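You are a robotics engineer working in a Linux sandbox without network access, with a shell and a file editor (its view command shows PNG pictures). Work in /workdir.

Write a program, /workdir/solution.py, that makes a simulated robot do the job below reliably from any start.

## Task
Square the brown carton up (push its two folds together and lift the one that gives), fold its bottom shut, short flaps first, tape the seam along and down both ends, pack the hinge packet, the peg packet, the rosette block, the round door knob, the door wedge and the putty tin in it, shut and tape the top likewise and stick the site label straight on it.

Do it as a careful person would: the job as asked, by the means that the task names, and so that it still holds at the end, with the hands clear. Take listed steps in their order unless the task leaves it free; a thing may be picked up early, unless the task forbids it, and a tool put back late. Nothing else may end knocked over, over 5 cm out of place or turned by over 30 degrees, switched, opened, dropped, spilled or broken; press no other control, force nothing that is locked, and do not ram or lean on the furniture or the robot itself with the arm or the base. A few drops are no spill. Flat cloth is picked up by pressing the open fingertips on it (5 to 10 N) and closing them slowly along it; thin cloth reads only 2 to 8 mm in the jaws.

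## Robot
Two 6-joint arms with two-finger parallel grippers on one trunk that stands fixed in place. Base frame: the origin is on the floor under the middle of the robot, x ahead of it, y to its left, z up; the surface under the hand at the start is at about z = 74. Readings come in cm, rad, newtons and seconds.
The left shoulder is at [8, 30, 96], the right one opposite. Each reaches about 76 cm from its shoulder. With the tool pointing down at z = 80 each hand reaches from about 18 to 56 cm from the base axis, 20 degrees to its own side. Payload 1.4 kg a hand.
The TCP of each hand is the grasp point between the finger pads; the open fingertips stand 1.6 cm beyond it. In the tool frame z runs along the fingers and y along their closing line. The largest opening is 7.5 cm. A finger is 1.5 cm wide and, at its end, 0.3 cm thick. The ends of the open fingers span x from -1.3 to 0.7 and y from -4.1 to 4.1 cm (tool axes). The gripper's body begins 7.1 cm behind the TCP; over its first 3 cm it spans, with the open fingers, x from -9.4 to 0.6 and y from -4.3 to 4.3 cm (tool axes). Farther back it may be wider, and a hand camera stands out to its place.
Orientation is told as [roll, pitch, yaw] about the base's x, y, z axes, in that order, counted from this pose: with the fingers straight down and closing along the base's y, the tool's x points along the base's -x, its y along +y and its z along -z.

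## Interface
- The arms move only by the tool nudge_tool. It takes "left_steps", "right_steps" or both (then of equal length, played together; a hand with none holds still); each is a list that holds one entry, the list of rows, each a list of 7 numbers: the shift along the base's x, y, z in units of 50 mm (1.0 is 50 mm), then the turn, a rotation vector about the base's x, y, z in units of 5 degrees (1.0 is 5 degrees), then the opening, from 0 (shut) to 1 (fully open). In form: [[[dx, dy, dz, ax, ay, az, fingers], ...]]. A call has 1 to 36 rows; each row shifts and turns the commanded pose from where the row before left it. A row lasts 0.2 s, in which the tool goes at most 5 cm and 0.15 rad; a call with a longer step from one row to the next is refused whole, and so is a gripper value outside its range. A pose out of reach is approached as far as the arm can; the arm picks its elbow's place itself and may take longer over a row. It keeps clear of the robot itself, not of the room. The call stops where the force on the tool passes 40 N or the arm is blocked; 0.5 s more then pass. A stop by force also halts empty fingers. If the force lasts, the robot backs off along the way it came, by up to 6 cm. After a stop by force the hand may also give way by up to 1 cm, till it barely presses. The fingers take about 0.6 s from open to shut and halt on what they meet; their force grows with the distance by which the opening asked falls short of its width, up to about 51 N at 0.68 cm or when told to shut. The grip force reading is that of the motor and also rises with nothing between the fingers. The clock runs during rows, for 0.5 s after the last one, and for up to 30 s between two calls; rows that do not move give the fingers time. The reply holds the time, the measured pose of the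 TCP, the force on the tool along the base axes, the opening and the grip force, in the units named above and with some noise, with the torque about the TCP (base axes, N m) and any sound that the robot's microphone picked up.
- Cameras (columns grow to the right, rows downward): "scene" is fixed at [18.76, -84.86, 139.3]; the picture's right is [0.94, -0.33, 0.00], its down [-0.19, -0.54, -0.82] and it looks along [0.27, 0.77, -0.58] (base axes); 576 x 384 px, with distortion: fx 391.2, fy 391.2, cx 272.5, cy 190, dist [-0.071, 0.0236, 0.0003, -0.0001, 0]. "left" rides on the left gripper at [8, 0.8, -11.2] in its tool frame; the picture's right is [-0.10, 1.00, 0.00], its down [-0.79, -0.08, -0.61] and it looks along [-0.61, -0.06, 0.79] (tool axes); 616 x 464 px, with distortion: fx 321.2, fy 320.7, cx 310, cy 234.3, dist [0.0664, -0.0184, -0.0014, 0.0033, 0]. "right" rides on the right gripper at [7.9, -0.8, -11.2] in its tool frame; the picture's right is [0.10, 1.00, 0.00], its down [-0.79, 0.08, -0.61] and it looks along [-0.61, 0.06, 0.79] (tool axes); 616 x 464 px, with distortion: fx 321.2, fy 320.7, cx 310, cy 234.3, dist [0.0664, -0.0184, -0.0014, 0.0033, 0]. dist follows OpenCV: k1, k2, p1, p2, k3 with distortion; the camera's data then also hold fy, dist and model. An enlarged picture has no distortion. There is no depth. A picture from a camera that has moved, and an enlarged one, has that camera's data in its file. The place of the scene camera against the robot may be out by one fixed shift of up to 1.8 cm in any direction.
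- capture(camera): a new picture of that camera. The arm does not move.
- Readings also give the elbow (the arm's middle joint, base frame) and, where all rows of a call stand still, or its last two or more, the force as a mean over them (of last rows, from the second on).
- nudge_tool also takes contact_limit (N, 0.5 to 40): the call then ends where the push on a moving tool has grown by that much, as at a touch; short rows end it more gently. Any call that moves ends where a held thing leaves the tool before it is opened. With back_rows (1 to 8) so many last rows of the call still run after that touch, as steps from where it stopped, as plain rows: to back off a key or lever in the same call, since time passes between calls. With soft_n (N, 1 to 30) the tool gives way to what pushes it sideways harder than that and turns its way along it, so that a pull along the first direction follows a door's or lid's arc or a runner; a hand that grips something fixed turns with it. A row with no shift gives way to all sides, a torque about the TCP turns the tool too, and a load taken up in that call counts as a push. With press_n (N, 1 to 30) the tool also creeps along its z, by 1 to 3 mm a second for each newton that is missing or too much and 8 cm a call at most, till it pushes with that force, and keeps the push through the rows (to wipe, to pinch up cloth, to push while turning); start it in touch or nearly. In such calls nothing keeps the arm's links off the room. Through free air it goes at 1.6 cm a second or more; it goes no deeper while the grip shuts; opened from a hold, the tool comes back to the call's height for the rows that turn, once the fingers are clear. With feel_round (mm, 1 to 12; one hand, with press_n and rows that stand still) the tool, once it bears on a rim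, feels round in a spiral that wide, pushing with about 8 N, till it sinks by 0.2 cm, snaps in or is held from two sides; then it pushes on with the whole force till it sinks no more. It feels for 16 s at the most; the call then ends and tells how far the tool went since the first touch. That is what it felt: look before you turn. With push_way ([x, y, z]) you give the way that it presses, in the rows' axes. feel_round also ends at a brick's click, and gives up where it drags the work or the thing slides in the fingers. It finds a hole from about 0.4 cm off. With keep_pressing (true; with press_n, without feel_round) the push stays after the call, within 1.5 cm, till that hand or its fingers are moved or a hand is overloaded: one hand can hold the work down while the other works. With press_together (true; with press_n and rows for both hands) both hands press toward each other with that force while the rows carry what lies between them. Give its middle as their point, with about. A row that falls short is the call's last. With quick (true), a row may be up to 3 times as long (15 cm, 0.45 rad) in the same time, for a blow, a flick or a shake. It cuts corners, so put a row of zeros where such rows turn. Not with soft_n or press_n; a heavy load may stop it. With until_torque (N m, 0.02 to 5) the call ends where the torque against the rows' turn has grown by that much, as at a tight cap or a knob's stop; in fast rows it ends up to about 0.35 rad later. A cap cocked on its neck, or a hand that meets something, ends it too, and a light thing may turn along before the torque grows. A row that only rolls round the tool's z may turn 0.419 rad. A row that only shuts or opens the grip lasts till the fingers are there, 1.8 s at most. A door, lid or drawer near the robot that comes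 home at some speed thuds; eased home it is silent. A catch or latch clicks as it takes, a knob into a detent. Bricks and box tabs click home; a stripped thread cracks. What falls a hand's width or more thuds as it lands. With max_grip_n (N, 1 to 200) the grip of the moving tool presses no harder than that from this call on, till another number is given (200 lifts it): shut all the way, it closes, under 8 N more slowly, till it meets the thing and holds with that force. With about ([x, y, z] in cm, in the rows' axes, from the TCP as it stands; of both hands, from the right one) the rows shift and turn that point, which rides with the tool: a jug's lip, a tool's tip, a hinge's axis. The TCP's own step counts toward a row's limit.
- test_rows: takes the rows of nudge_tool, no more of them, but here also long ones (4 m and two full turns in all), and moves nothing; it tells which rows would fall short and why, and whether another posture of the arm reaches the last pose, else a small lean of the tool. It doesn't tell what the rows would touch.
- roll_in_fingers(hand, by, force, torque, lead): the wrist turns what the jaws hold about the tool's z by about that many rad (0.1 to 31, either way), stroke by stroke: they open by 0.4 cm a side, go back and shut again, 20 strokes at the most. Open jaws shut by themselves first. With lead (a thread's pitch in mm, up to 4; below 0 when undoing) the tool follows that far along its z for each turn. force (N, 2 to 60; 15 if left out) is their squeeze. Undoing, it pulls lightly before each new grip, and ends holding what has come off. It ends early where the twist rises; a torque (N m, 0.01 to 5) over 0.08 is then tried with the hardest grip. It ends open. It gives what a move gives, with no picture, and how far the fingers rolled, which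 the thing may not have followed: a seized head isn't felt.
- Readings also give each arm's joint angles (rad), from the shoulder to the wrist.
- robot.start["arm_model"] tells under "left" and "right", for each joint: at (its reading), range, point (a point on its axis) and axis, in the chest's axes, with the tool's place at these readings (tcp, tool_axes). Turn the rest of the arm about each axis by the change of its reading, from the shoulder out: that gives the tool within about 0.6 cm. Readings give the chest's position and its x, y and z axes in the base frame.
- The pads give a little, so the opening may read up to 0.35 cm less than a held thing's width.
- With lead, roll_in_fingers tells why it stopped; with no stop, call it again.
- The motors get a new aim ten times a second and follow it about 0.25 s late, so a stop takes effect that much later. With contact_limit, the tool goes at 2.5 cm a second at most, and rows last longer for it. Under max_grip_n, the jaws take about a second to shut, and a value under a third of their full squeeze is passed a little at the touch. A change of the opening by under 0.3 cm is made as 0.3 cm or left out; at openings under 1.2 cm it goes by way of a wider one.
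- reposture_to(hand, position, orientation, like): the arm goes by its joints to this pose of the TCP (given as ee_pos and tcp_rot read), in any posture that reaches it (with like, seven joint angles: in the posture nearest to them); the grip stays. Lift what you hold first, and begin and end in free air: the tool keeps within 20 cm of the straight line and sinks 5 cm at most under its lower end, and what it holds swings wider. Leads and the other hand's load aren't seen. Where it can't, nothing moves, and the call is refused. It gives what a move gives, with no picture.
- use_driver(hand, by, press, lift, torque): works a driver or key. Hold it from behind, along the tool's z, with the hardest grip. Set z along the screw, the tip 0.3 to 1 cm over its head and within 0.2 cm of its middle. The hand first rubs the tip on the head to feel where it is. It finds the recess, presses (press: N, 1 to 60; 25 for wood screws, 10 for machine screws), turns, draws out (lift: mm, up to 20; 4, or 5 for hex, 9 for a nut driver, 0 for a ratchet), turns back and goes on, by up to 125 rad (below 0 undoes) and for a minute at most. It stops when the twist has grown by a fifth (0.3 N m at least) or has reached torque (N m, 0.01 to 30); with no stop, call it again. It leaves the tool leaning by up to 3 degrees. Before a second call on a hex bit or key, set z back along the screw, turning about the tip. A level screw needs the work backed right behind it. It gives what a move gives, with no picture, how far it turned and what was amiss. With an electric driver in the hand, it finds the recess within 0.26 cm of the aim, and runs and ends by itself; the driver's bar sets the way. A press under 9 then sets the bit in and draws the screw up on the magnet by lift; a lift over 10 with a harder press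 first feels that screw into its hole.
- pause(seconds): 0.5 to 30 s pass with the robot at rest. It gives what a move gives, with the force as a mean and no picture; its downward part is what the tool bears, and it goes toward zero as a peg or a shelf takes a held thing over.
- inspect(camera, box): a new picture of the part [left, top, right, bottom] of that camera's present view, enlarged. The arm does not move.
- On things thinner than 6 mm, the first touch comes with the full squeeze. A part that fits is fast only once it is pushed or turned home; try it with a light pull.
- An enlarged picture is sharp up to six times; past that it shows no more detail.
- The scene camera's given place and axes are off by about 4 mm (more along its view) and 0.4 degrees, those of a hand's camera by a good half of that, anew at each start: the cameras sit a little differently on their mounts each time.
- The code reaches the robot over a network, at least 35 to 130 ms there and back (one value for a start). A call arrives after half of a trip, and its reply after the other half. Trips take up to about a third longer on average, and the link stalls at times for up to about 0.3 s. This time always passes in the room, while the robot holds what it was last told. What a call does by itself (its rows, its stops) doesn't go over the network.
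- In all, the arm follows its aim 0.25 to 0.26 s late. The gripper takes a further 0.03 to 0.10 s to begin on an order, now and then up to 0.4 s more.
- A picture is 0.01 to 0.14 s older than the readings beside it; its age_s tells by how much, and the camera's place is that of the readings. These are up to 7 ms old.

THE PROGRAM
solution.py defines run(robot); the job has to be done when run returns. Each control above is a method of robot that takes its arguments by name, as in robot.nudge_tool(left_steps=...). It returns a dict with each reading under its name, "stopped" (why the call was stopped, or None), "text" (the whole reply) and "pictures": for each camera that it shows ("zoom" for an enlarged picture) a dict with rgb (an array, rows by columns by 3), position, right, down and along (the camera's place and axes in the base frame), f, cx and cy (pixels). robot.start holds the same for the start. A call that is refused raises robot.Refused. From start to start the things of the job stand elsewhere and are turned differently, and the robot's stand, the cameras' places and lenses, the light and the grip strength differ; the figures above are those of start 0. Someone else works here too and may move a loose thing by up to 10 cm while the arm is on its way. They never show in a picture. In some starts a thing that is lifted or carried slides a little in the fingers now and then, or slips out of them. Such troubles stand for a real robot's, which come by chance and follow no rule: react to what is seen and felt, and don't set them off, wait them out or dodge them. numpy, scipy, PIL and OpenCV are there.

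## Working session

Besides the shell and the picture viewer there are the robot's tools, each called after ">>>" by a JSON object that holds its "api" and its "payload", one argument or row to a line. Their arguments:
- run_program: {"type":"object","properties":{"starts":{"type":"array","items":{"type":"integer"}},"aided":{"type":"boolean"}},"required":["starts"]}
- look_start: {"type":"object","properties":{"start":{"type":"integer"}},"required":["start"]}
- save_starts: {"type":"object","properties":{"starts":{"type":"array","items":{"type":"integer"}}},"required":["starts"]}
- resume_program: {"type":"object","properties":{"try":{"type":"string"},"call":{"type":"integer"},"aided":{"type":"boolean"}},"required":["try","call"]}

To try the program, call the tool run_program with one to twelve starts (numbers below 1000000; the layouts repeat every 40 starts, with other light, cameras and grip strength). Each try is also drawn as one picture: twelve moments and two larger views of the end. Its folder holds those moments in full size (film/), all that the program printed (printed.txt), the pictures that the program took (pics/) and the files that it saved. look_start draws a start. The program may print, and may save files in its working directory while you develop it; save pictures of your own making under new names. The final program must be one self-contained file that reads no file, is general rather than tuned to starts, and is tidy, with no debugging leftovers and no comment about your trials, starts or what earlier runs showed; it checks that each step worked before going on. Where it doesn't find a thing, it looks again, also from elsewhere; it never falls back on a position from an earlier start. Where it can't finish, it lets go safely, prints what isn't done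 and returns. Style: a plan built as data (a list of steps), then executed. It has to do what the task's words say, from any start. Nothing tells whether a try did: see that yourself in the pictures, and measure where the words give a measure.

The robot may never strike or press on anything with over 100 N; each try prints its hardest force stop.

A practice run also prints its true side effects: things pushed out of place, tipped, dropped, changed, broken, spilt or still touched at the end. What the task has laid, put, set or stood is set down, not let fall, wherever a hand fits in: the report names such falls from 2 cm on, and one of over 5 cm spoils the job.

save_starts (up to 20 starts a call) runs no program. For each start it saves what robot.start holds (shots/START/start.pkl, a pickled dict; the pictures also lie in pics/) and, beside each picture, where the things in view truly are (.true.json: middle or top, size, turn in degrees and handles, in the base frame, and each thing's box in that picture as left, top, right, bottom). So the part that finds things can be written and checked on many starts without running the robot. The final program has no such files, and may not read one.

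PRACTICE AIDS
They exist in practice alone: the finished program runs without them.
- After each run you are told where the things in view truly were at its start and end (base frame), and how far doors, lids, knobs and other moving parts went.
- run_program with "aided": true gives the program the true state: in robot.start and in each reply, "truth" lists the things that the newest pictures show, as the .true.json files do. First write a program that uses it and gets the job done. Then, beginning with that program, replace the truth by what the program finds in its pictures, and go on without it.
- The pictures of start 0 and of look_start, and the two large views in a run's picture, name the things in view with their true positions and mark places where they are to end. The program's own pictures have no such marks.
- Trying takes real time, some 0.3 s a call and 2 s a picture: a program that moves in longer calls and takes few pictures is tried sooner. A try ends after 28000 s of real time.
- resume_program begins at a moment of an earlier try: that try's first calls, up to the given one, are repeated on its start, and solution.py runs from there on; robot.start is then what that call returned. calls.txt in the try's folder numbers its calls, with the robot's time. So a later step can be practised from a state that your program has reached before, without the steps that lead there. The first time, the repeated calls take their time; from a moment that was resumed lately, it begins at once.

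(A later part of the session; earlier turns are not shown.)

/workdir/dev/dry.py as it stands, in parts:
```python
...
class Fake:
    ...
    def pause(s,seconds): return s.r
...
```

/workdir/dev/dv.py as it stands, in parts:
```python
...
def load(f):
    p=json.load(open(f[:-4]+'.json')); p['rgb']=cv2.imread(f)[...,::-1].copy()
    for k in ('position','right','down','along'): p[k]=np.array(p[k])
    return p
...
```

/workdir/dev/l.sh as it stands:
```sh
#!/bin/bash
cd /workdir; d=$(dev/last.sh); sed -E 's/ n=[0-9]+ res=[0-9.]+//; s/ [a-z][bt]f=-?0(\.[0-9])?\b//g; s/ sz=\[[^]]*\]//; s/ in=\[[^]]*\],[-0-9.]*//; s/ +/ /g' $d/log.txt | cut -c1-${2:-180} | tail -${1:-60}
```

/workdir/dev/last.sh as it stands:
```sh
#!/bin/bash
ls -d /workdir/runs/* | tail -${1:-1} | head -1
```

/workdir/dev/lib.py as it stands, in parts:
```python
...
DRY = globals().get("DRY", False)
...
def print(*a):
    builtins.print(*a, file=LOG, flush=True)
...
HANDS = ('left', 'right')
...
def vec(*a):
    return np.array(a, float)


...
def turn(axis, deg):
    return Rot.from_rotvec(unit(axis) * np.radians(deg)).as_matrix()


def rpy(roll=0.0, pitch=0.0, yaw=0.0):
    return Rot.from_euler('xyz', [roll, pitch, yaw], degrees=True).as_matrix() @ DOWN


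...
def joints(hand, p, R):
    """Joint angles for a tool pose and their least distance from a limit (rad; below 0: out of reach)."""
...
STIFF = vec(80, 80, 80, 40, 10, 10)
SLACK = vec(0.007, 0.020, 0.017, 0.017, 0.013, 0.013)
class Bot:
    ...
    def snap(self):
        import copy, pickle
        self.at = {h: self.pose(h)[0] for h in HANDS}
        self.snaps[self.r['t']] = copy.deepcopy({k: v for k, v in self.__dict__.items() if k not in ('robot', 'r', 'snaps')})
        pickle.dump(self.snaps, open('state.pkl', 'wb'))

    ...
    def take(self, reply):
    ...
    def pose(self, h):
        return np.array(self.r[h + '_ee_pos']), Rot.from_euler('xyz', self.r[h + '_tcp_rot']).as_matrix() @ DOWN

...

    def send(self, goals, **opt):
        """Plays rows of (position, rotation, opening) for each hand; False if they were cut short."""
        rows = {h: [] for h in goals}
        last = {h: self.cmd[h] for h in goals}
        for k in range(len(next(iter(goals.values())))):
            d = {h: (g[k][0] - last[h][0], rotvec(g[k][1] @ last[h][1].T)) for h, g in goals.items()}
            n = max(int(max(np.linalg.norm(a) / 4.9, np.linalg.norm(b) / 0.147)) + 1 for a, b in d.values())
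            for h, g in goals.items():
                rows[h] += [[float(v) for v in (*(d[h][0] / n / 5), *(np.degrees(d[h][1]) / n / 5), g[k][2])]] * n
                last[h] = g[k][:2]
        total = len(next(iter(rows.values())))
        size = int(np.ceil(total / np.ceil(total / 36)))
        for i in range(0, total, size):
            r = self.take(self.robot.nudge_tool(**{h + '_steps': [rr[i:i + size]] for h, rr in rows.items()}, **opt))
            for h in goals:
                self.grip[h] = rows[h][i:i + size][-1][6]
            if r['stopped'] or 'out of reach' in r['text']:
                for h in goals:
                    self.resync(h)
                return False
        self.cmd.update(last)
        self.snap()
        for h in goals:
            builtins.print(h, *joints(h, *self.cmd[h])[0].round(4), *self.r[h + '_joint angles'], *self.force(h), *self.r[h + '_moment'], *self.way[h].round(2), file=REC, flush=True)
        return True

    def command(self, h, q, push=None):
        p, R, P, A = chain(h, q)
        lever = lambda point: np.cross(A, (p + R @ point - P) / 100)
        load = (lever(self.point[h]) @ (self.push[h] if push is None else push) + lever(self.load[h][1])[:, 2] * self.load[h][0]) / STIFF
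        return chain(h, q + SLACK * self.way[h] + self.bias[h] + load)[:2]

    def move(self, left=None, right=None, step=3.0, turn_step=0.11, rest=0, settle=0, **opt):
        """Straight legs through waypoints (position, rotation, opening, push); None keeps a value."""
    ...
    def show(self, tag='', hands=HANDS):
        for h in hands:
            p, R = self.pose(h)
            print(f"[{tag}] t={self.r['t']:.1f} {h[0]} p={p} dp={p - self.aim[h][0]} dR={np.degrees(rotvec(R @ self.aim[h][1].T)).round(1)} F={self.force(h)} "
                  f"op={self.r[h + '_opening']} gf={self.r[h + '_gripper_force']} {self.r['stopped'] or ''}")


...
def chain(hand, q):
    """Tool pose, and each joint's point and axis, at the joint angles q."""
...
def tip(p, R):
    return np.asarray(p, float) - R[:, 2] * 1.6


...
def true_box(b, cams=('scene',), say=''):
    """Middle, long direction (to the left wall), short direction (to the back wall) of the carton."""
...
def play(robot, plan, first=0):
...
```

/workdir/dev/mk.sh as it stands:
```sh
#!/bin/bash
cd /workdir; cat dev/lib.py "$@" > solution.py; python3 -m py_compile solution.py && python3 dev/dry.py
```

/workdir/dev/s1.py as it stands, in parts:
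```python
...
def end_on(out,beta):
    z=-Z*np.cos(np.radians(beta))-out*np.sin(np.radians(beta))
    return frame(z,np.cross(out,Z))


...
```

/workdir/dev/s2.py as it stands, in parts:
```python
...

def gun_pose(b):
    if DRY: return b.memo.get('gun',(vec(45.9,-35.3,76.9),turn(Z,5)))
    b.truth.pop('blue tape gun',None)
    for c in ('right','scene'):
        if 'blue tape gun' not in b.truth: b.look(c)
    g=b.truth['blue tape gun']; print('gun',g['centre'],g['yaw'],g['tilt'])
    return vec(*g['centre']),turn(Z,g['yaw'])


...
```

```bash
cd /workdir && dev/l.sh 50 200
```

```text
resumed /workdir/runs/037_start0/state.pkl 91.6 0.05
[140] t=102.3 l p=[38.93 8.77 88.87] dp=[ 0.58 0.13 -0.23] dR=[ 0.7 -2. -0.6] F=[-3.2 -1.8 2.9] op=7.5 gf=0.1 
[140] t=102.3 r p=[39.65 -8.98 88.97] dp=[ 0.29 -0.08 -0.15] dR=[-0.4 -0.6 0.3] F=[-3.4 2. 3.6] op=7.5 gf=0.0 
<over> m=[39.1 -0.05 87.59] a=93/0.00 s=3/0.00 th=90 btf=3 fbf=1 lbf=155 rbf=152
<rel> m=[38.89 -0.05 87.61] a=93/0.00 s=3/-0.00 th=89 fbf=1 lbf=93 rbf=92
== 4 overbend done at t=105.4
[147] t=109.0 l p=[39.02 9.13 88.72] dp=[ 0.69 -0.07 0.01] dR=[ 0.2 -2.1 -0.7] F=[-3.1 -1.1 3.4] op=7.5 gf=0.0 
[147] t=109.0 r p=[39.78 -9.22 88.74] dp=[0.34 0.09 0.03] dR=[ 0.2 -0.7 -0.1] F=[-3.5 2. 3.3] op=7.5 gf=0.2 
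<over> m=[39.26 -0.06 87.58] a=93/0.00 s=3/-0.00 th=90 btf=4 fbf=1 lbf=160 rbf=157
<rel> m=[38.9 -0.06 87.61] a=93/-0.00 s=3/-0.00 th=89 fbf=1 lbf=95 rbf=93
== 5 overbend done at t=112.1
[154] t=115.9 l p=[39. 9.47 88.43] dp=[ 0.7 -0.24 0.06] dR=[-0.6 -2.2 -0.9] F=[-3.3 -1.7 2.7] op=7.5 gf=0.0 
[154] t=115.9 r p=[39.75 -9.58 88.67] dp=[0.26 0.26 0.28] dR=[ 1. -0.7 -0.3] F=[-3.4 2.5 4.3] op=7.5 gf=0.1 
<over> m=[39.25 -0.06 87.58] a=94/-0.00 s=3/-0.00 th=89 btf=4 fbf=1 lbf=165 rbf=162
<rel> m=[38.88 -0.05 87.61] a=94/-0.00 s=3/-0.00 th=89 fbf=1 lbf=97 rbf=96
== 6 overbend done at t=119.1
[162] t=123.3 l p=[38.93 9.73 88.26] dp=[ 0.77 -0.68 0.18] dR=[-1.3 -2.2 -0.9] F=[-4. -3.1 3.1] op=7.5 gf=0.1 
[162] t=123.3 r p=[39.79 -9.93 88.63] dp=[0.19 0.58 0.54] dR=[ 1.7 -0.6 -0.3] F=[-4.2 5. 3.7] op=7.5 gf=0.1 
<over> m=[39.21 -0.09 87.58] a=94/0.00 s=3/0.00 th=89 btf=3 fbf=1 ftf=-1 lbf=168 rbf=166
<rel> m=[38.88 -0.12 87.62] a=95/-0.00 s=3/0.00 th=89 btf=1 fbf=1 lbf=100 rbf=98
== 7 overbend done at t=126.6
[170] t=131.0 l p=[38.68 9.53 88.4 ] dp=[ 0.75 -1.65 0.53] dR=[-4. -2.1 -1.2] F=[-3.6 -5.9 3.3] op=7.5 gf=0.0 
[170] t=131.0 r p=[ 39.87 -10. 88.74] dp=[0.04 1.42 0.86] dR=[ 3.4 -0.2 -0.1] F=[-4. 6.8 5.1] op=7.5 gf=0.0 
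<over> m=[39.11 -0.2 87.59] a=95/0.00 s=4/0.00 th=89 btf=3 fbf=1 ftf=-1 lbf=166 rbf=164
<rel> m=[38.85 -0.22 87.61] a=96/-0.00 s=5/-0.00 th=89 fbf=1 lbf=100 rbf=98
== 8 overbend done at t=134.4
<start> m=[38.85 -0.22 87.61] a=96/-0.00 s=5/-0.00 th=89 fbf=1 lbf=100 rbf=98
[pre] t=137.7 l p=[50.05 3.04 99.9 ] dp=[-0.32 -0.17 -0.13] dR=[-0.3 -0. -0.7] F=[-5.4 1.4 -1.8] op=0.0 gf=39.7 
[pre] t=137.7 r p=[27.18 -3.65 99.74] dp=[-0.4 -0.06 -0.29] dR=[-0.5 0.7 1. ] F=[-1.6 -2.1 -0.7] op=0.0 gf=37.1 
<pre> m=[38.85 -0.22 87.61] a=96/-0.00 s=5/-0.00 th=89 fbf=1 lbf=100 rbf=98
[20] t=139.4 l p=[46.32 3.01 99.32] dp=[ 0.72 0.26 -0.53] dR=[-0.2 -1.3 0.6] F=[8.1 1.7 1.6] op=0.0 gf=39.3 
[20] t=139.4 r p=[31.07 -3.58 99.26] dp=[-0.87 -0.41 -0.53] dR=[-0.9 2.5 0.5] F=[-8.9 -2.1 1.1] op=0.0 gf=37.6 
<20> m=[38.68 0.09 87.61] a=101/0.00 s=8/-0.00 th=88 bbf=14 fbf=11 lbf=100 rbf=98
[45] t=140.9 l p=[45.02 3.25 98.86] dp=[ 2.19 -0.64 0.47] dR=[-1.6 -6.3 0.4] F=[ 8.7 -1.6 3.8] op=0.0 gf=38.9 
[45] t=140.9 r p=[32.67 -3.95 98.24] dp=[-1.86 0.37 -0.16] dR=[1. 4.7 2.2] F=[-11.6 -0.1 6.6] op=0.0 gf=37.0 
<45> m=[39.27 0.26 87.59] a=103/-0.00 s=11/-0.00 th=88 bbf=26 fbf=21 ftf=-1 lbf=100 rbf=98
[70] t=142.4 l p=[44.91 4.77 98.46] dp=[ 3.82 -0.71 2.3 ] dR=[ -2.7 -11.7 1.2] F=[ 7.9 -3.6 9.4] op=0.0 gf=38.9 
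[70] t=142.4 r p=[33.66 -4.3 97.32] dp=[-2.6 1.61 1.15] dR=[3.8 3.1 5.8] F=[-8.5 2.2 14.9] op=0.0 gf=37.2 
<70> m=[39.96 1. 87.59] a=104/0.00 s=16/-0.00 th=92 bbf=32 fbf=26 ftf=-4 lbf=100 rbf=98
[90] t=143.5 l p=[45.6 5.15 97.48] dp=[ 5.02 -0.63 3.46] dR=[ -2.8 -15. 1.9] F=[ 3.9 0.8 10.8] op=0.0 gf=39.1 
[90] t=143.5 r p=[33.99 -5.34 94.36] dp=[-2.79 0.88 0.33] dR=[3.7 5.4 4.1] F=[-8. -2.6 10.8] op=0.0 gf=37.0 
<90> m=[41.38 1.51 87.55] a=108/-0.00 s=17/-0.01 th=89 bbf=48 fbf=19 ftf=-4 lbf=100 rbf=98
<slid> m=[40.37 2.27 87.6 ] a=123/-0.00 s=31/-0.00 th=88 bbf=30 fbf=19 lbf=100 rbf=98
[hold] t=148.1 l p=[35.38 13.24 88.63] dp=[-2.52 3.59 -5.78] dR=[10.5 8.6 2.5] F=[4.2 2.3 5.2] op=5.0 gf=0.0 
[hold] t=148.1 r p=[35.15 -8.96 89.04] dp=[-1.63 -2.74 -4.99] dR=[-7.8 6.3 -3. ] F=[-0.2 -2.8 1.9] op=0.0 gf=36.3 
<hold> m=[35.93 0.88 87.6 ] a=167/0.00 s=75/-0.00 th=88 bbf=38 fbf=11 ftf=2 lbf=100 rbf=98
[alone] t=154.4 l p=[35.49 13.19 88.59] dp=[-2.41 3.54 -5.82] dR=[11. 7.6 2.5] F=[3.2 1.3 3.5] op=5.0 gf=0.1 
[alone] t=154.4 r p=[ 30.1 -27.91 99.88] dp=[ 0.1 0.09 -0.12] dR=[0.5 0.1 1.4] F=[-3. -1.1 -2.7] op=0.0 gf=37.0 
<alone> m=[36.23 0.78 87.6 ] a=170/0.00 s=78/-0.00 th=88 bbf=38 fbf=11 ftf=3 lbf=100 rbf=98
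== 9 long_flaps done at t=154.4
```

View /workdir/runs/038_start0/film.png

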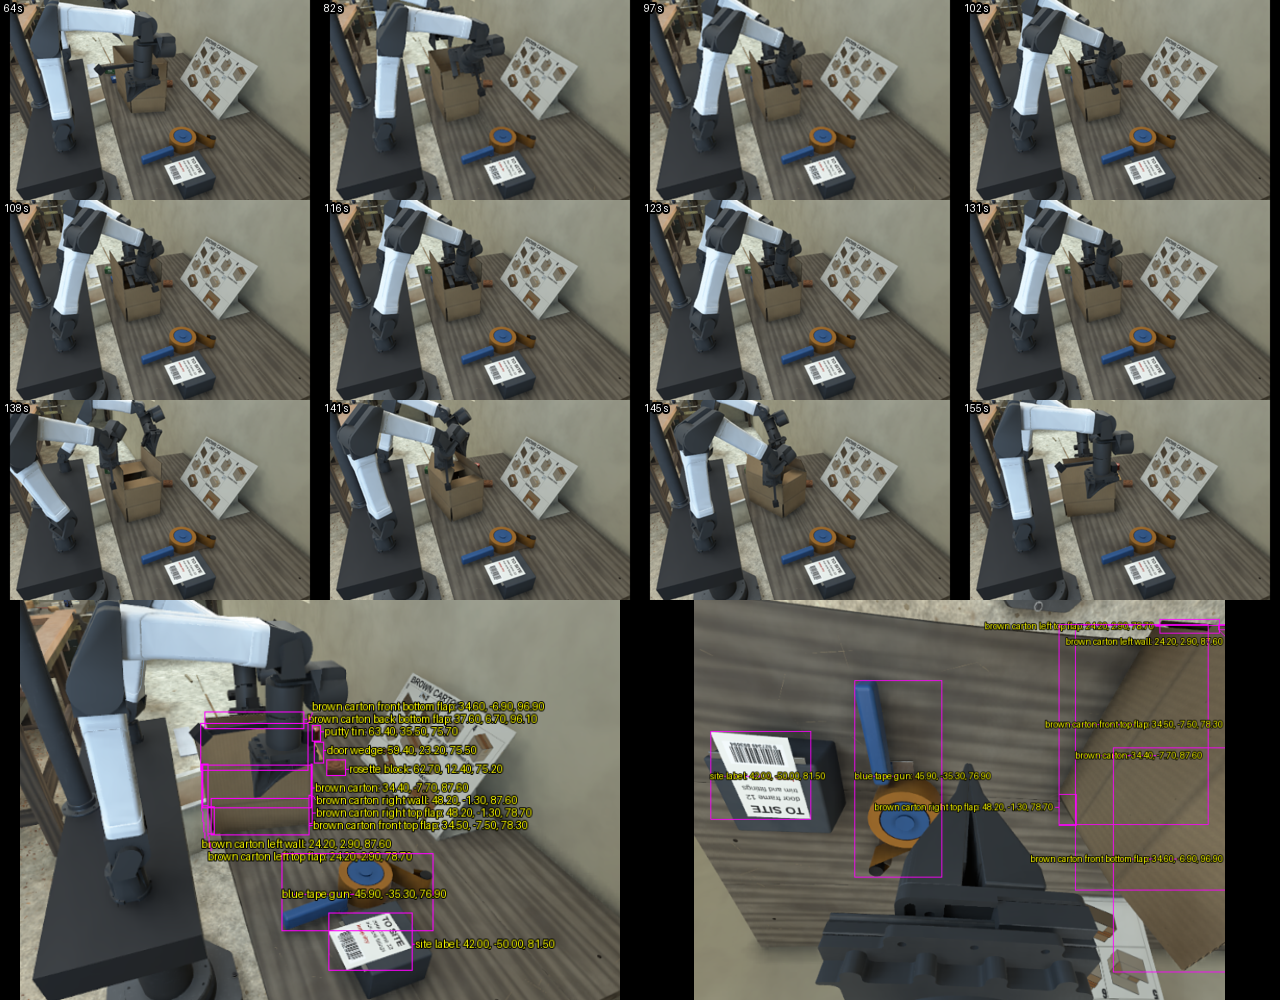

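```bash
cd /workdir; sed -E 's/ +/ /g' runs/037_start0/log.txt | tail -22 | cut -c1-170; ls runs/038_start0/film runs/038_start0/pics | head -60; tail -14 runs/038_start0/calls.txt | cut -c1-150
```

```text
== 2 twist done at t=78.1
<start> m=[38.6 -0.1 87.62] a=93/-0.00 s=3/0.00 th=90 bbf=-0 fbf=1 lbf=1 ltf=0 rbf=-1 rtf=0
[pre] t=82.5 l p=[37.37 15.47 99.22] dp=[-0.44 0.16 -0.32] dR=[ 0.8 0.6 -0.2] F=[3.1 0.4 0.8] op=7.5 gf=0.1 
[pre] t=82.5 r p=[ 39.07 -15.58 99.32] dp=[-0.31 -0.08 -0.23] dR=[-0.7 1.2 0.4] F=[ 3.6 -0.6 1.1] op=7.5 gf=0.2 
<pre> m=[38.6 -0.1 87.62] a=93/-0.00 s=3/0.00 th=90 bbf=-0 fbf=1 lbf=1 ltf=0 rbf=-1 rtf=0
<over> m=[39.14 -0.11 87.57] a=93/0.00 s=3/0.00 th=90 bbf=-0 fbf=1 lbf=143 ltf=0 rbf=140 rtf=0
<rel> m=[38.85 -0.14 87.61] a=93/-0.00 s=3/-0.00 th=90 bbf=-0 fbf=1 lbf=78 ltf=0 rbf=77 rtf=0
== 3 short_flaps done at t=91.6
<start> m=[38.85 -0.14 87.61] a=93/-0.00 s=3/-0.00 th=90 bbf=-0 fbf=1 lbf=78 ltf=0 rbf=77 rtf=0
[pre] t=94.6 l p=[ 50.15 2.69 100.09] dp=[-0.35 -0.15 0.07] dR=[-0.2 -0.2 -1.1] F=[-5.7 1.1 -2.2] op=0.0 gf=38.6 
[pre] t=94.6 r p=[27.05 -3.17 99.54] dp=[-0.41 -0.12 -0.49] dR=[-0.9 1. 1.4] F=[-2.6 -1.7 -1.3] op=0.0 gf=37.1 
<pre> m=[38.84 -0.13 87.58] a=93/-0.00 s=3/-0.00 th=90 bbf=-0 fbf=1 ftf=-0 lbf=78 rbf=77
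[20] t=96.4 l p=[47.01 2.99 99.73] dp=[ 1.29 0.43 -0.12] dR=[-0.3 -2.3 0.9] F=[8.6 2.3 2.2] op=0.0 gf=38.2 
[20] t=96.4 r p=[30.89 -3.22 99.04] dp=[-0.94 -0.41 -0.74] dR=[-1.2 2.9 0.5] F=[-8.9 -3.8 1.7] op=0.0 gf=37.0 
<20> m=[38.7 0.32 87.58] a=97/-0.00 s=7/0.00 th=90 bbf=11 fbf=11 lbf=78 rbf=77
[45] t=97.9 l p=[ 46.75 3.97 100.11] dp=[3.76 0.16 1.72] dR=[ -1.7 -10.4 1.7] F=[12.1 1.9 8. ] op=0.0 gf=38.4 
[45] t=97.9 r p=[32.04 -3.95 98.16] dp=[-2.33 0.11 -0.24] dR=[0.2 5.3 2.5] F=[-12. -2.6 8.5] op=0.0 gf=36.4 
<45> m=[39.45 0.62 87.58] a=104/-0.00 s=14/-0.00 th=90 bbf=12 fbf=11 ftf=-1 lbf=78 rbf=77
[70] t=99.4 l p=[ 47.27 4.59 100.62] dp=[ 5.95 -0.88 4.46] dR=[ -3.9 -19.2 1.5] F=[13.3 -2.8 11.9] op=0.0 gf=37.7 
[70] t=99.4 r p=[32.93 -3.96 97.54] dp=[-3.11 1.76 1.37] dR=[2.7 2.3 6.6] F=[-13.3 2. 19.2] op=0.0 gf=36.9 
<70> m=[40.23 0.94 87.56] a=106/0.00 s=16/-0.00 th=90 bbf=12 fbf=12 ftf=-6 lbf=78 rbf=78
 !! stopped in row 2 (left hand): the arm was blocked (hand on something outside); the commanded pose is now the measured one || stopped: stopped in row 2 (left hand): th
runs/038_start0/film:
00_64s.png
01_82s.png
02_97s.png
03_102s.png
04_109s.png
05_116s.png
06_123s.png
07_131s.png
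08_138s.png
09_141s.png
10_145s.png
11_155s.png

runs/038_start0/pics:
078_scene.json
078_scene.png
083_scene.json
083_scene.png
085_scene.json
085_scene.png
086_scene.json
086_scene.png
088_scene.json
088_scene.png
090_scene.json
090_scene.png
091_scene.json
091_scene.png
093_scene.json
093_scene.png
095_scene.json
095_scene.png
096_scene.json
096_scene.png
098_scene.json
098_scene.png
100_scene.json
100_scene.png
101_scene.json
101_scene.png
103_scene.json
103_scene.png
105_scene.json
105_scene.png
106_scene.json
106_scene.png
108_scene.json
108_scene.png
110_scene.json
110_scene.png
112_scene.json
112_scene.png
114_scene.json
114_scene.png
116_scene.json
116_scene.png
118_scene.json
118_scene.png
120_scene.json
88 139.4 s nudge_tool
89 139.5 s capture
90 140.9 s nudge_tool
91 141.0 s capture
92 142.4 s nudge_tool
93 142.5 s capture
94 143.5 s nudge_tool
95 143.6 s capture
96 145.0 s nudge_tool
97 145.1 s capture
98 148.1 s nudge_tool
99 148.2 s capture
100 154.4 s nudge_tool
101 154.5 s capture
```

```bash
cd /workdir && python3 -c "
from PIL import Image
import glob
fs=sorted(glob.glob('runs/038_start0/pics/*_scene.png'))[-9:-3]
print(fs)
W=Image.new('RGB',(1440,960))
for i,f in enumerate(fs):
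    im=Image.open(f).crop((170,40,370,240)).resize((480,480),Image.LANCZOS)
    W.paste(im,((i%3)*480,(i//3)*480))
W.save('tmp/m.png')"
```

```text
['runs/038_start0/pics/106_scene.png', 'runs/038_start0/pics/108_scene.png', 'runs/038_start0/pics/110_scene.png', 'runs/038_start0/pics/112_scene.png', 'runs/038_start0/pics/114_scene.png', 'runs/038_start0/pics/116_scene.png']
```

View /workdir/tmp/m.png

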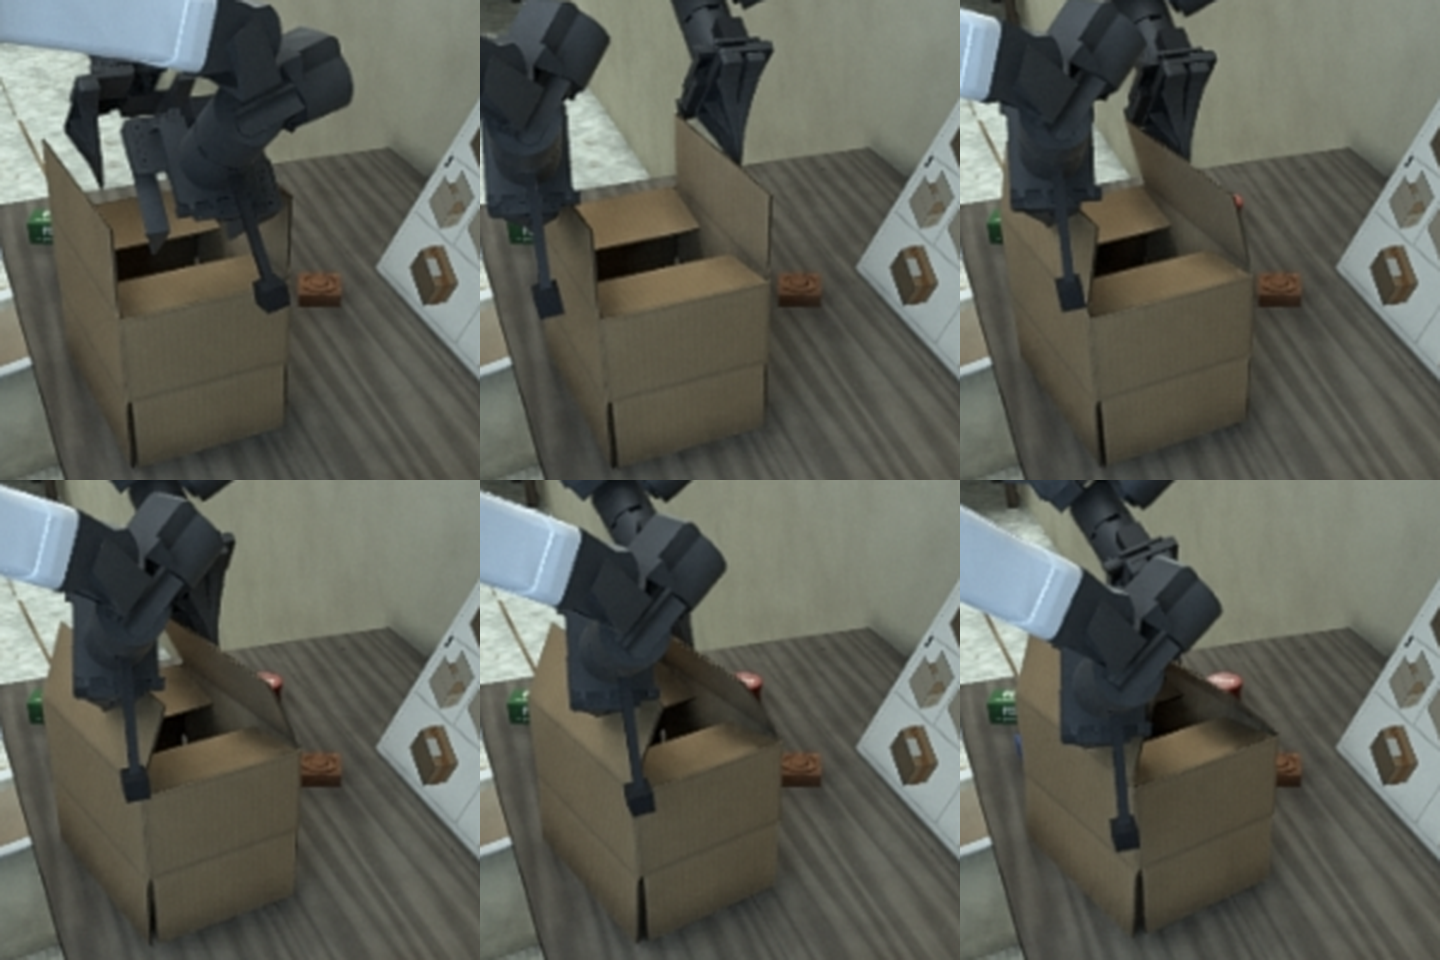

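```bash
cd /workdir && python3 - <<'E'
import re
s=open('dev/lib.py').read()
s=s.replace('''    def send(self, goals, **opt):''','''    def felt(self, h):
        """The push of the hand on its work, from how far the joints trail their command."""
        q = joints(h, *self.pose(h))[0]
        p, R, P, A = chain(h, q)
        lever = lambda point: np.cross(A, (p + R @ point - P) / 100)
        torque = STIFF * (joints(h, *self.cmd[h])[0] - q - SLACK * self.way[h]) - lever(self.load[h][1])[:, 2] * self.load[h][0]
        weight = 1 / (STIFF * SLACK + 0.1)
        return np.linalg.lstsq(lever(self.point[h]) * weight[:, None], torque * weight, rcond=None)[0]

    def wait(self, seconds):
        self.take(self.robot.pause(seconds=seconds))
        self.snap()

    def send(self, goals, **opt):''')
s=s.replace('''F={self.force(h)} "''','''F={self.force(h).round(0)} P={self.felt(h).round(1)} "''')
open('dev/lib.py','w').write(s)
E
cat dev/dry.py
cat > dev/e12.py <<'E'
def overbend(b,top,hold=0):
    m,a,s=true_box(b)
    sg={'left':1,'right':-1}
    def at(h,psi,r=6.3):
        out=a*sg[h]
        R=end_on(out,np.interp(psi,[0,90,130,160],[50,45,35,12]))
        p=m+out*12.1+Z*4.9+r*(Z*np.cos(np.radians(psi))-out*np.sin(np.radians(psi)))
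        return tip(p,R),R
    def both(f,**o): b.move(**{h:f(h) for h in HANDS},**o)
    def force(h,psi):
        return -(a*sg[h]*np.cos(np.radians(psi))+Z*np.sin(np.radians(psi)))*5.5
    both(lambda h:[(*at(h,45),1),at(h,70),at(h,90)]+[(*at(h,psi),None,force(h,psi)) for psi in np.linspace(100,top,5)],step=1.5,rest=1); b.show(str(top)); true_box(b,say='over')
    if hold:
        b.wait(hold); b.show('held'); true_box(b,say='held')
    both(lambda h:[(*at(h,p),None,0*Z) for p in (110,90,70,45)],step=1.5); true_box(b,say='rel')
def long_try(b):
    m,a,s=true_box(b,say='start')
    s=np.cross(a,Z)
    sg={'left':1,'right':-1}
    def at(h,psi,r=6.5):
        out=a*sg[h]; side=s*sg[h]; c,sn=np.cos(np.radians(psi)),np.sin(np.radians(psi))
        R=end_on(out,55)
        if h=='right': R=turn(Z,-15)@R
        nrm=side*c+Z*sn
        p=m+side*8.6+Z*5.2+r*(Z*c-side*sn)+nrm*np.interp(psi,[0,30],[1.2 if h=='left' else .6,.3])+out*np.interp(psi,[0,30,55,85],[-2,-.5,1,4])
        return tip(p,R),R,0,-nrm*11*np.clip(psi/25,0,1)
    def both(f,**o): b.move(**{h:f(h) for h in HANDS},**o)
    both(lambda h:[(at(h,0)[0]+a*sg[h]*12+4*Z-s*sg[h]*8,),(at(h,0)[0]+a*sg[h]*18+s*sg[h]*1+2*Z,at(h,0)[1],0),(at(h,0)[0]+a*sg[h]*15+s*sg[h]*2.5,),(at(h,0)[0]+s*sg[h]*2,)]); b.show('pre'); true_box(b,say='pre')
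    for psi in (12,24,36,48,60,75,90):
        both(lambda h:[at(h,psi-6),at(h,psi)],step=1.5); b.show(str(psi)); m2,a2,s2=true_box(b,say=str(psi))
        assert DRY or a2@a>.95
def run(robot):
    play(robot,[(square,),(stand_up,vec(42,0,0)),(twist,vec(38.5,0,0),3),(short_flaps,),(overbend,105,30),(overbend,120,30),(overbend,140),(long_try,)],2)
E
dev/mk.sh dev/s1.py dev/e12.py
```

```text
"""dry.py [start]: runs solution.py on a robot that follows its commands exactly (no physics)."""
import sys,os,pickle,json,runpy,numpy as np,traceback
from scipy.spatial.transform import Rotation as Rot
os.makedirs('/workdir/tmp/dry',exist_ok=True); os.chdir('/workdir/tmp/dry')
k=int(sys.argv[1]) if len(sys.argv)>1 else 0
class Fake:
    Refused=Exception
    def __init__(s):
        s.start=pickle.load(open(f'/workdir/shots/{k}/start.pkl','rb')); s.r=dict(s.start); s.t=0
        T={}
        for c in('scene','left','right'):
            for t in json.load(open(f'/workdir/shots/{k}/pics/000_{c}.true.json'))['things']: T[t['name']]=t
        T.setdefault('blue tape gun',{'name':'blue tape gun','centre':[45.9,-35.3,76.9],'yaw':5.0,'tilt':0})
        s.start['truth']=s.r['truth']=list(T.values()); s.r['text']=''; s.r['stopped']=None; s.start['text']=''
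    def nudge_tool(s,**o):
        s.r=dict(s.r)
        for h in('left','right'):
            for row in o.get(h+'_steps',[[]])[0]:
                s.r[h+'_ee_pos']=list(np.array(s.r[h+'_ee_pos'])+5*np.array(row[:3]))
                s.r[h+'_tcp_rot']=list((Rot.from_rotvec(np.radians(5*np.array(row[3:6])))*Rot.from_euler('xyz',s.r[h+'_tcp_rot'])).as_euler('xyz'))
                s.r[h+'_opening']=7.5*row[6]
        s.t+=.5+.2*max(len(o.get(h+'_steps',[[]])[0]) for h in('left','right')); s.r['t']=s.t
        return s.r
    def capture(s,camera): return s.r
    def inspect(s,camera,box): return dict(s.r,pictures={'zoom':s.r['pictures'][camera]})
    def pause(s,seconds): return s.r
f=Fake(); g=runpy.run_path('/workdir/solution.py',init_globals={'DRY':True})
try: g['run'](f); print('dry ok, t=%.0f'%f.t)
except Exception: print(''.join(traceback.format_exc().splitlines(True)[-7:]))
short_flaps: margin 0.06 right [ 39.5 -18.4 103.5] [ 0.05  0.27  1.4   1.47  0.7  -1.57] body gap 28.4
dry ok, t=112
```

>>> {"api": "resume_program", "payload": {
  "try": "037_start0",
  "call": 58,
  "aided": true
}}

```text
start 0: the program ran to its end; ended at 186 s after 36 calls; force stops 0; side effects: site carton right bottom is still touched; site carton back bottom is still touched; site carton front bottom is still touched; picture: runs/039_start0/film.png
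truly, at the start (base frame, cm): brown carton middle [43.5, 4.0, 74.2], turned -90.0 degrees; hinge packet middle [35.1, 28.1, 75.4], turned -179.0 degrees; brown carton inside top [39.0, 4.0, 82.8], turned -90.0 degrees; peg packet middle [32.9, 41.0, 75.7], turned -21.0 degrees; rosette block middle [62.6, 12.4, 75.2], turned -23.0 degrees; round door knob middle [46.6, 30.4, 75.9], turned 103.0 degrees; door wedge middle [59.4, 23.2, 75.5], turned -88.0 degrees; putty tin middle [63.4, 35.5, 75.7], turned -34.0 degrees; site label middle [42.0, -50.0, 81.5], turned -90.0 degrees; brown carton back bottom flap middle [34.1, -13.0, 75.2], turned to 0.0 degrees (shut 90.0, open 0.0); brown carton front bottom flap middle [34.1, 4.0, 74.2], turned to 0.0 degrees (shut 90.0, open 0.0); brown carton left bottom flap middle [34.5, 7.5, 74.9], turned to 0.0 degrees (shut 90.0, open 0.0); brown carton right bottom flap middle [34.5, -16.5, 74.5], turned to -0.0 degrees (shut 90.0, open 0.0); brown carton back wall middle [43.5, -13.0, 75.2], turned to 178.0 degrees (shut 90.0, open 0.0); brown carton left wall middle [43.5, 7.5, 74.9], turned to 2.0 degrees (shut 90.0, open 0.0); brown carton right wall middle [43.5, -16.5, 74.5], turned to 2.0 degrees (shut 90.0, open 0.0)
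truly, at the end (base frame, cm): brown carton middle [26.4, -0.1, 87.6], turned -86.0 degrees; brown carton inside top [35.1, 0.6, 92.1], turned -86.0 degrees; rosette block middle [62.7, 12.4, 75.2], turned -22.0 degrees; door wedge middle [59.4, 23.2, 75.5], turned -88.0 degrees; putty tin middle [63.4, 35.5, 75.7], turned -34.0 degrees; site label middle [42.0, -50.0, 81.5], turned -90.0 degrees; brown carton back bottom flap middle [41.5, 1.7, 96.4], turned to 31.4 degrees (shut 90.0, open 0.0); brown carton right bottom flap middle [35.5, -7.0, 92.3], turned to 90.7 degrees (shut 90.0, open 0.0); brown carton right wall middle [36.0, -11.3, 87.6], turned to 92.1 degrees (shut 90.0, open 0.0); brown carton front bottom flap middle [30.3, 0.2, 94.6], turned to 63.6 degrees (shut 90.0, open 0.0); brown carton back wall middle [43.7, 1.9, 87.6], turned to 87.9 degrees (shut 90.0, open 0.0); brown carton left bottom flap middle [34.6, 8.8, 92.2], turned to 91.3 degrees (shut 90.0, open 0.0); brown carton right top flap middle [36.0, -11.3, 78.6], turned to 0.1 degrees (shut 90.0, open 0.0); brown carton left wall middle [34.1, 13.0, 87.6], turned to 92.1 degrees (shut 90.0, open 0.0); brown carton back top flap middle [44.0, 1.9, 78.2], turned to -4.6 degrees (shut 90.0, open 0.0); brown carton front top flap middle [26.6, -0.1, 78.3], turned to 2.5 degrees (shut 90.0, open 0.0)
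truly, parts that move: brown carton back bottom flap turns from 90 (shut) to 0 (open) degrees: 0 at the start, -0.5 to 31.4 on the way, 31.4 at the end; brown carton front bottom flap turns from 90 (shut) to 0 (open) degrees: 0 at the start, 0 to 72.7 on the way, 63.6 at the end; brown carton left bottom flap turns from 90 (shut) to 0 (open) degrees: 0 at the start, 0 to 154.4 on the way, 91.3 at the end; brown carton right bottom flap turns from 90 (shut) to 0 (open) degrees: -0 at the start, -0 to 151.9 on the way, 90.7 at the end; brown carton back wall turns from 90 (shut) to 0 (open) degrees: 178 at the start, 87.9 to 178 on the way, 87.9 at the end; brown carton left wall turns from 90 (shut) to 0 (open) degrees: 2 at the start, 2 to 92.1 on the way, 92.1 at the end; brown carton right wall turns from 90 (shut) to 0 (open) degrees: 2 at the start, 2 to 92.1 on the way, 92.1 at the end; brown carton left top flap turns from 90 (shut) to 0 (open) degrees: 0 at the start, 0 to 0 on the way, -0 at the end
```

```bash
cd /workdir && dev/l.sh 60 170 | sed -E 's/ op=.*//; s/ dR=\[[^]]*\]//'
```

```text
resumed /workdir/runs/037_start0/state.pkl 91.6 0.05
[105] t=96.5 l p=[38.8 7.2 91.25] dp=[ 0.35 0.27 -0.83] F=[ 0. -1. 2.] P=[-2.9 3.5 -1.4]
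[105] t=96.5 r p=[39.31 -7.59 90.8 ] dp=[ 0.05 -0.4 -1.29] F=[-0. 0. 3.] P=[-2. -3.3 -0.3]
<over> m=[38.88 -0.08 87.6 ] a=93/0.00 s=3/-0.00 th=89 btf=2 fbf=1 lbf=129 rbf=129
[held] t=127.2 l p=[38.68 7.19 91.02] dp=[ 0.23 0.26 -1.06] F=[-1. 0. 2.] P=[-3.1 4.2 0.1]
[held] t=127.2 r p=[39.16 -7.58 90.51] dp=[-0.1 -0.39 -1.58] F=[-2. 0. 3.] P=[-2.1 -3.9 0.8]
<held> m=[38.88 -0.08 87.6 ] a=93/0.00 s=3/-0.00 th=89 btf=2 fbf=1 lbf=130 rbf=130
<rel> m=[38.88 -0.07 87.62] a=93/0.00 s=3/-0.00 th=89 btf=2 fbf=1 lbf=78 rbf=77
== 4 overbend done at t=129.8
[120] t=133.2 l p=[38.8 8.06 89.94] dp=[ 0.36 0.53 -0.7 ] F=[-1. -2. 4.] P=[-2.7 3.8 -1.2]
[120] t=133.2 r p=[39.54 -8.2 89.59] dp=[ 0.22 -0.52 -1.05] F=[ 1. -0. 4.] P=[-2.3 -4.1 -0.3]
<over> m=[38.9 -0. 87.6] a=93/0.00 s=2/0.00 th=89 btf=2 fbf=1 lbf=143 rbf=141
[held] t=163.9 l p=[38.8 8.21 89.7 ] dp=[ 0.36 0.68 -0.94] F=[-1. -0. 3.] P=[-3.3 4.2 0.6]
[held] t=163.9 r p=[39.56 -8.3 89.34] dp=[ 0.24 -0.62 -1.3 ] F=[-0. 0. 5.] P=[-3.1 -4.7 1.6]
<held> m=[38.9 -0. 87.6] a=93/-0.00 s=2/0.00 th=89 btf=2 fbf=1 lbf=146 rbf=144
<rel> m=[38.89 -0.01 87.62] a=93/0.00 s=2/0.00 th=89 btf=2 fbf=1 lbf=89 rbf=88
== 5 overbend done at t=166.4
[140] t=170.1 l p=[38.94 8.82 89.07] dp=[ 0.56 0.06 -0.05] F=[-4. -2. 4.] P=[-4. 6.4 0. ]
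[140] t=170.1 r p=[39.64 -8.86 88.94] dp=[ 0.24 -0.08 -0.17] F=[-4. 2. 2.] P=[-0.9 -4.6 -2.5]
<over> m=[39.04 -0.05 87.6 ] a=93/-0.00 s=2/-0.00 th=89 btf=2 fbf=1 ftf=-1 lbf=154 rbf=152
<rel> m=[38.77 -0.05 87.62] a=94/0.00 s=2/-0.00 th=88 btf=1 fbf=1 lbf=91 rbf=90
== 6 overbend done at t=172.8
<start> m=[38.77 -0.05 87.62] a=94/0.00 s=2/-0.00 th=88 btf=1 fbf=1 lbf=91 rbf=90
[pre] t=176.8 l p=[ 50.25 -0.09 100.24] dp=[-0.33 -0.15 0.01] F=[-6. 2. -2.] P=[-0. 0.7 0.3]
[pre] t=176.8 r p=[26.95 -0.27 99.67] dp=[-0.25 -0.17 -0.56] F=[-2. -3. -1.] P=[0.7 0.7 0.6]
<pre> m=[38.77 -0.05 87.62] a=94/0.00 s=2/-0.00 th=88 btf=1 fbf=1 lbf=91 rbf=90
[12] t=178.4 l p=[47.07 0.04 99.35] dp=[ 0.25 -0.36 -0.92] F=[10. -0. 0.] P=[-7.4 2.6 -0.1]
[12] t=178.4 r p=[30.42 -0.96 99.61] dp=[-0.3 -0.5 -0.58] F=[-8. -1. 0.] P=[ 7.7 5.1 -2.1]
<12> m=[38.99 -0.08 87.8 ] a=99/0.00 s=6/0.02 th=88 bbf=12 fbf=9 lbf=91 rbf=90
[24] t=179.9 l p=[45.92 0.05 98.82] dp=[ 0.81 -0.84 -1.05] F=[12. 0. 2.] P=[-15.8 7.2 -2. ]
[24] t=179.9 r p=[31.78 -1.39 99.2 ] dp=[-0.41 -0.43 -0.62] F=[-11. 0. 4.] P=[12.2 4.4 -4.4]
<24> m=[38.99 -0.22 87.61] a=101/-0.00 s=9/-0.00 th=88 bbf=20 fbf=21 lbf=91 rbf=90
[36] t=181.0 l p=[45.12 0.53 98.7 ] dp=[ 1.42 -0.93 -0.47] F=[12. -1. 3.] P=[-17.6 9.4 -4.8]
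[36] t=181.0 r p=[33.09 -1.99 98.22] dp=[-0.4 -0.45 -0.95] F=[-10. 1. 5.] P=[10.9 3.3 -5.5]
<36> m=[38.63 -0.45 87.61] a=101/-0.00 s=14/-0.00 th=92 bbf=23 fbf=44 ftf=1 lbf=91 rbf=90
[48] t=182.1 l p=[44.28 0.96 98.67] dp=[ 1.68 -1.14 0.36] F=[ 7. -4. 7.] P=[-16.6 10.3 -7.5]
[48] t=182.1 r p=[35.79 -3.26 97.15] dp=[ 1.2 -1.08 -1.16] F=[-3. -1. 5.] P=[ 5.8 3.1 -8. ]
<48> m=[37.82 -0.32 87.59] a=102/-0.00 s=14/0.00 th=92 bbf=23 btf=-3 fbf=73 ftf=6 lbf=91 rbf=90
[60] t=183.3 l p=[41.89 1.46 98.36] dp=[ 0.2 -1.5 1.12] F=[ 5. -5. 11.] P=[ -9.2 7.2 -11.1]
[60] t=183.3 r p=[37.61 -4.38 95.28] dp=[ 2.11 -1.34 -1.96] F=[1. 2. 4.] P=[-3.5 -4.5 -1.9]
<60> m=[35.16 0.48 87.56] a=97/-0.00 s=9/0.00 th=92 bbf=26 btf=-8 fbf=63 ftf=7 lbf=91 rbf=90
[75] t=184.5 l p=[41.19 1.87 98.09] dp=[ 0.32 -2.54 2.38] F=[ 2. -7. 16.] P=[ -8.6 13.1 -11.2]
[75] t=184.5 r p=[37.66 -5.11 94.38] dp=[ 1.34 -0.62 -1.33] F=[-1. 1. 7.] P=[-4.2 -5.3 -4.4]
<75> m=[34.7 0.84 87.57] a=94/-0.00 s=7/-0.00 th=92 bbf=31 btf=-7 fbf=59 ftf=5 lbf=91 rbf=91
[90] t=185.6 l p=[41.34 2. 98.02] dp=[ 0.84 -3.39 3.98] F=[ -1. -11. 22.] P=[ -6.7 15.5 -14.1]
[90] t=185.6 r p=[38.14 -4.81 94.24] dp=[1.45 0.66 0.21] F=[ 2. 3. 10.] P=[ -9.4 -11.1 -6.5]
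<90> m=[35.06 0.86 87.58] a=94/-0.00 s=6/-0.00 th=92 bbf=31 btf=-5 fbf=64 ftf=3 lbf=91 rbf=91
== 7 long_try done at t=185.6
```

```bash
cd /workdir
grep -n "172.8\|166.4" runs/039_start0/calls.txt
cat > dev/s3.py <<'E'
def long_flaps(b):
    m,a,s=true_box(b,say='start')
    s=np.cross(a,Z); top=m+5.2*Z
    OP=5.5
    def spot(side,psi,r):
        c,sn=np.cos(np.radians(psi)),np.sin(np.radians(psi))
        nrm=side*c+Z*sn
        return top+side*8.6+r*(Z*c-side*sn)+nrm*.2,nrm
    load=lambda psi:np.interp(psi,[0,10,22,40,55],[0,7,11,11,7.5])
    def near(psi,r=6.3):
        p,nrm=spot(-s,psi,r); R=turn(Z,np.interp(psi,[30,80],[0,-12]))@end_on(-a,55)
        return tip(p-s*np.interp(psi,[0,30,80],[.9,.3,0])-a*np.interp(psi,[0,30,50,85],[-2,-1,0,4]),R),R,0,-nrm*load(psi)
    def far(psi,r,y,beta=45):
        p,nrm=spot(s,psi,r); R=end_on(a,beta)
        return tip(p+a*y-s*OP/2,R),R,OP/7.5
    b.point['left']=far(0,5,0)[1].T@s*OP/2+vec(0,0,1.2)
    p,R,_,_=near(0); q,Q,o=far(0,5,0)
    b.move(right=[(p-12*a+4*Z+8*s,),(p-16*a-s+2*Z,R,0),(p-14*a-2.5*s,),(p-2*s,),(p-.5*s,)],left=[(q+8*a+6*Z-5*s,),(q+7*a+6*Z+2*s,Q,o),(q+a*2+5*Z+2*s,),(q+2*s,),(q+.3*s,)]); b.show('pre'); true_box(b,say='pre')
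    for psi in (22,44,66,90):
        w=[near(psi-11),near(psi)]
        b.move(right=w,left=[(*far(min(psi,8),5,np.interp(psi,[50,90],[0,3])),-s*(v[3]@s)) for v in w],step=1.5); b.show(str(psi)); m2,a2,s2=true_box(b,say=str(psi))
        assert DRY or a2@a>.95
    b.move(right=[(None,None,None,-24*Z)],left=[(*far(0,6.5,2),0*Z)]); b.show('anchor'); true_box(b,say='anchor')
    for psi in (22,44,66,85):
        w=[(*far(v,np.interp(v,[50,85],[6.5,5.9]),np.interp(v,[40,80],[2,8.5]),np.interp(v,[40,80],[45,35])),-spot(s,v,0)[1]*load(v)*1.1) for v in (psi-10,psi)]
        b.move(left=w,right=[(None,None,None,-24*Z-s*(v[3]@s)*.5) for v in w],step=1.5); b.show(str(psi)); m2,a2,s2=true_box(b,say=str(psi))
        assert DRY or a2@a>.95
    b.point['left']=vec(0,0,1.2)
    b.move(left=[(*far(90,5.9,8.5,35),-24*Z)],right=[(None,None,None,-10*Z)],step=1); b.show('hold'); true_box(b,say='hold')
    p,R=b.aim['right']
    b.move(right=[(p+Z,None,None,0*Z),(p+4*Z-4*a,),(p+4*Z-18*a-5*s,),(vec(30,-28,100),rpy())]); b.show('alone'); true_box(b,say='alone')
E
python3 - <<'E'
s=open('/workdir/dev/s2.py').read()
open('/workdir/dev/s2.py','w').write(s[s.index('def gun_pose'):])
E
cat dev/r.py
cat > dev/e13.py <<'E'
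def nop(b): pass
def run(robot):
    play(robot,[(square,),(stand_up,vec(42,0,0)),(twist,vec(38.5,0,0),3),(short_flaps,),(nop,),(nop,),(nop,),(long_flaps,),(regrasp,)],2)
E
dev/mk.sh dev/s1.py dev/s2.py dev/s3.py dev/e13.py
```

```text
71:71 166.4 s nudge_tool
76:76 172.8 s nudge_tool
77:77 172.8 s capture
def ready(b):
    m,a,s=true_box(b,say='box')
    end=gun_at(b,m-a*20+Z*0,a,5)
    way=swing('right',b.aim['right'],end,5)
    b.move(right=way,settle=1); b.show('ready'); b.look('scene'); b.look('left')
def run(robot):
    play(robot,[(square,),(stand_up,vec(42,0,0)),(twist,vec(38.5,0,0),3),(short_flaps,),(long_flaps,),(regrasp,),(ready,)],2)
short_flaps: margin 0.06 right [ 39.5 -18.4 103.5] [ 0.05  0.27  1.4   1.47  0.7  -1.57] body gap 28.4
dry ok, t=131
```

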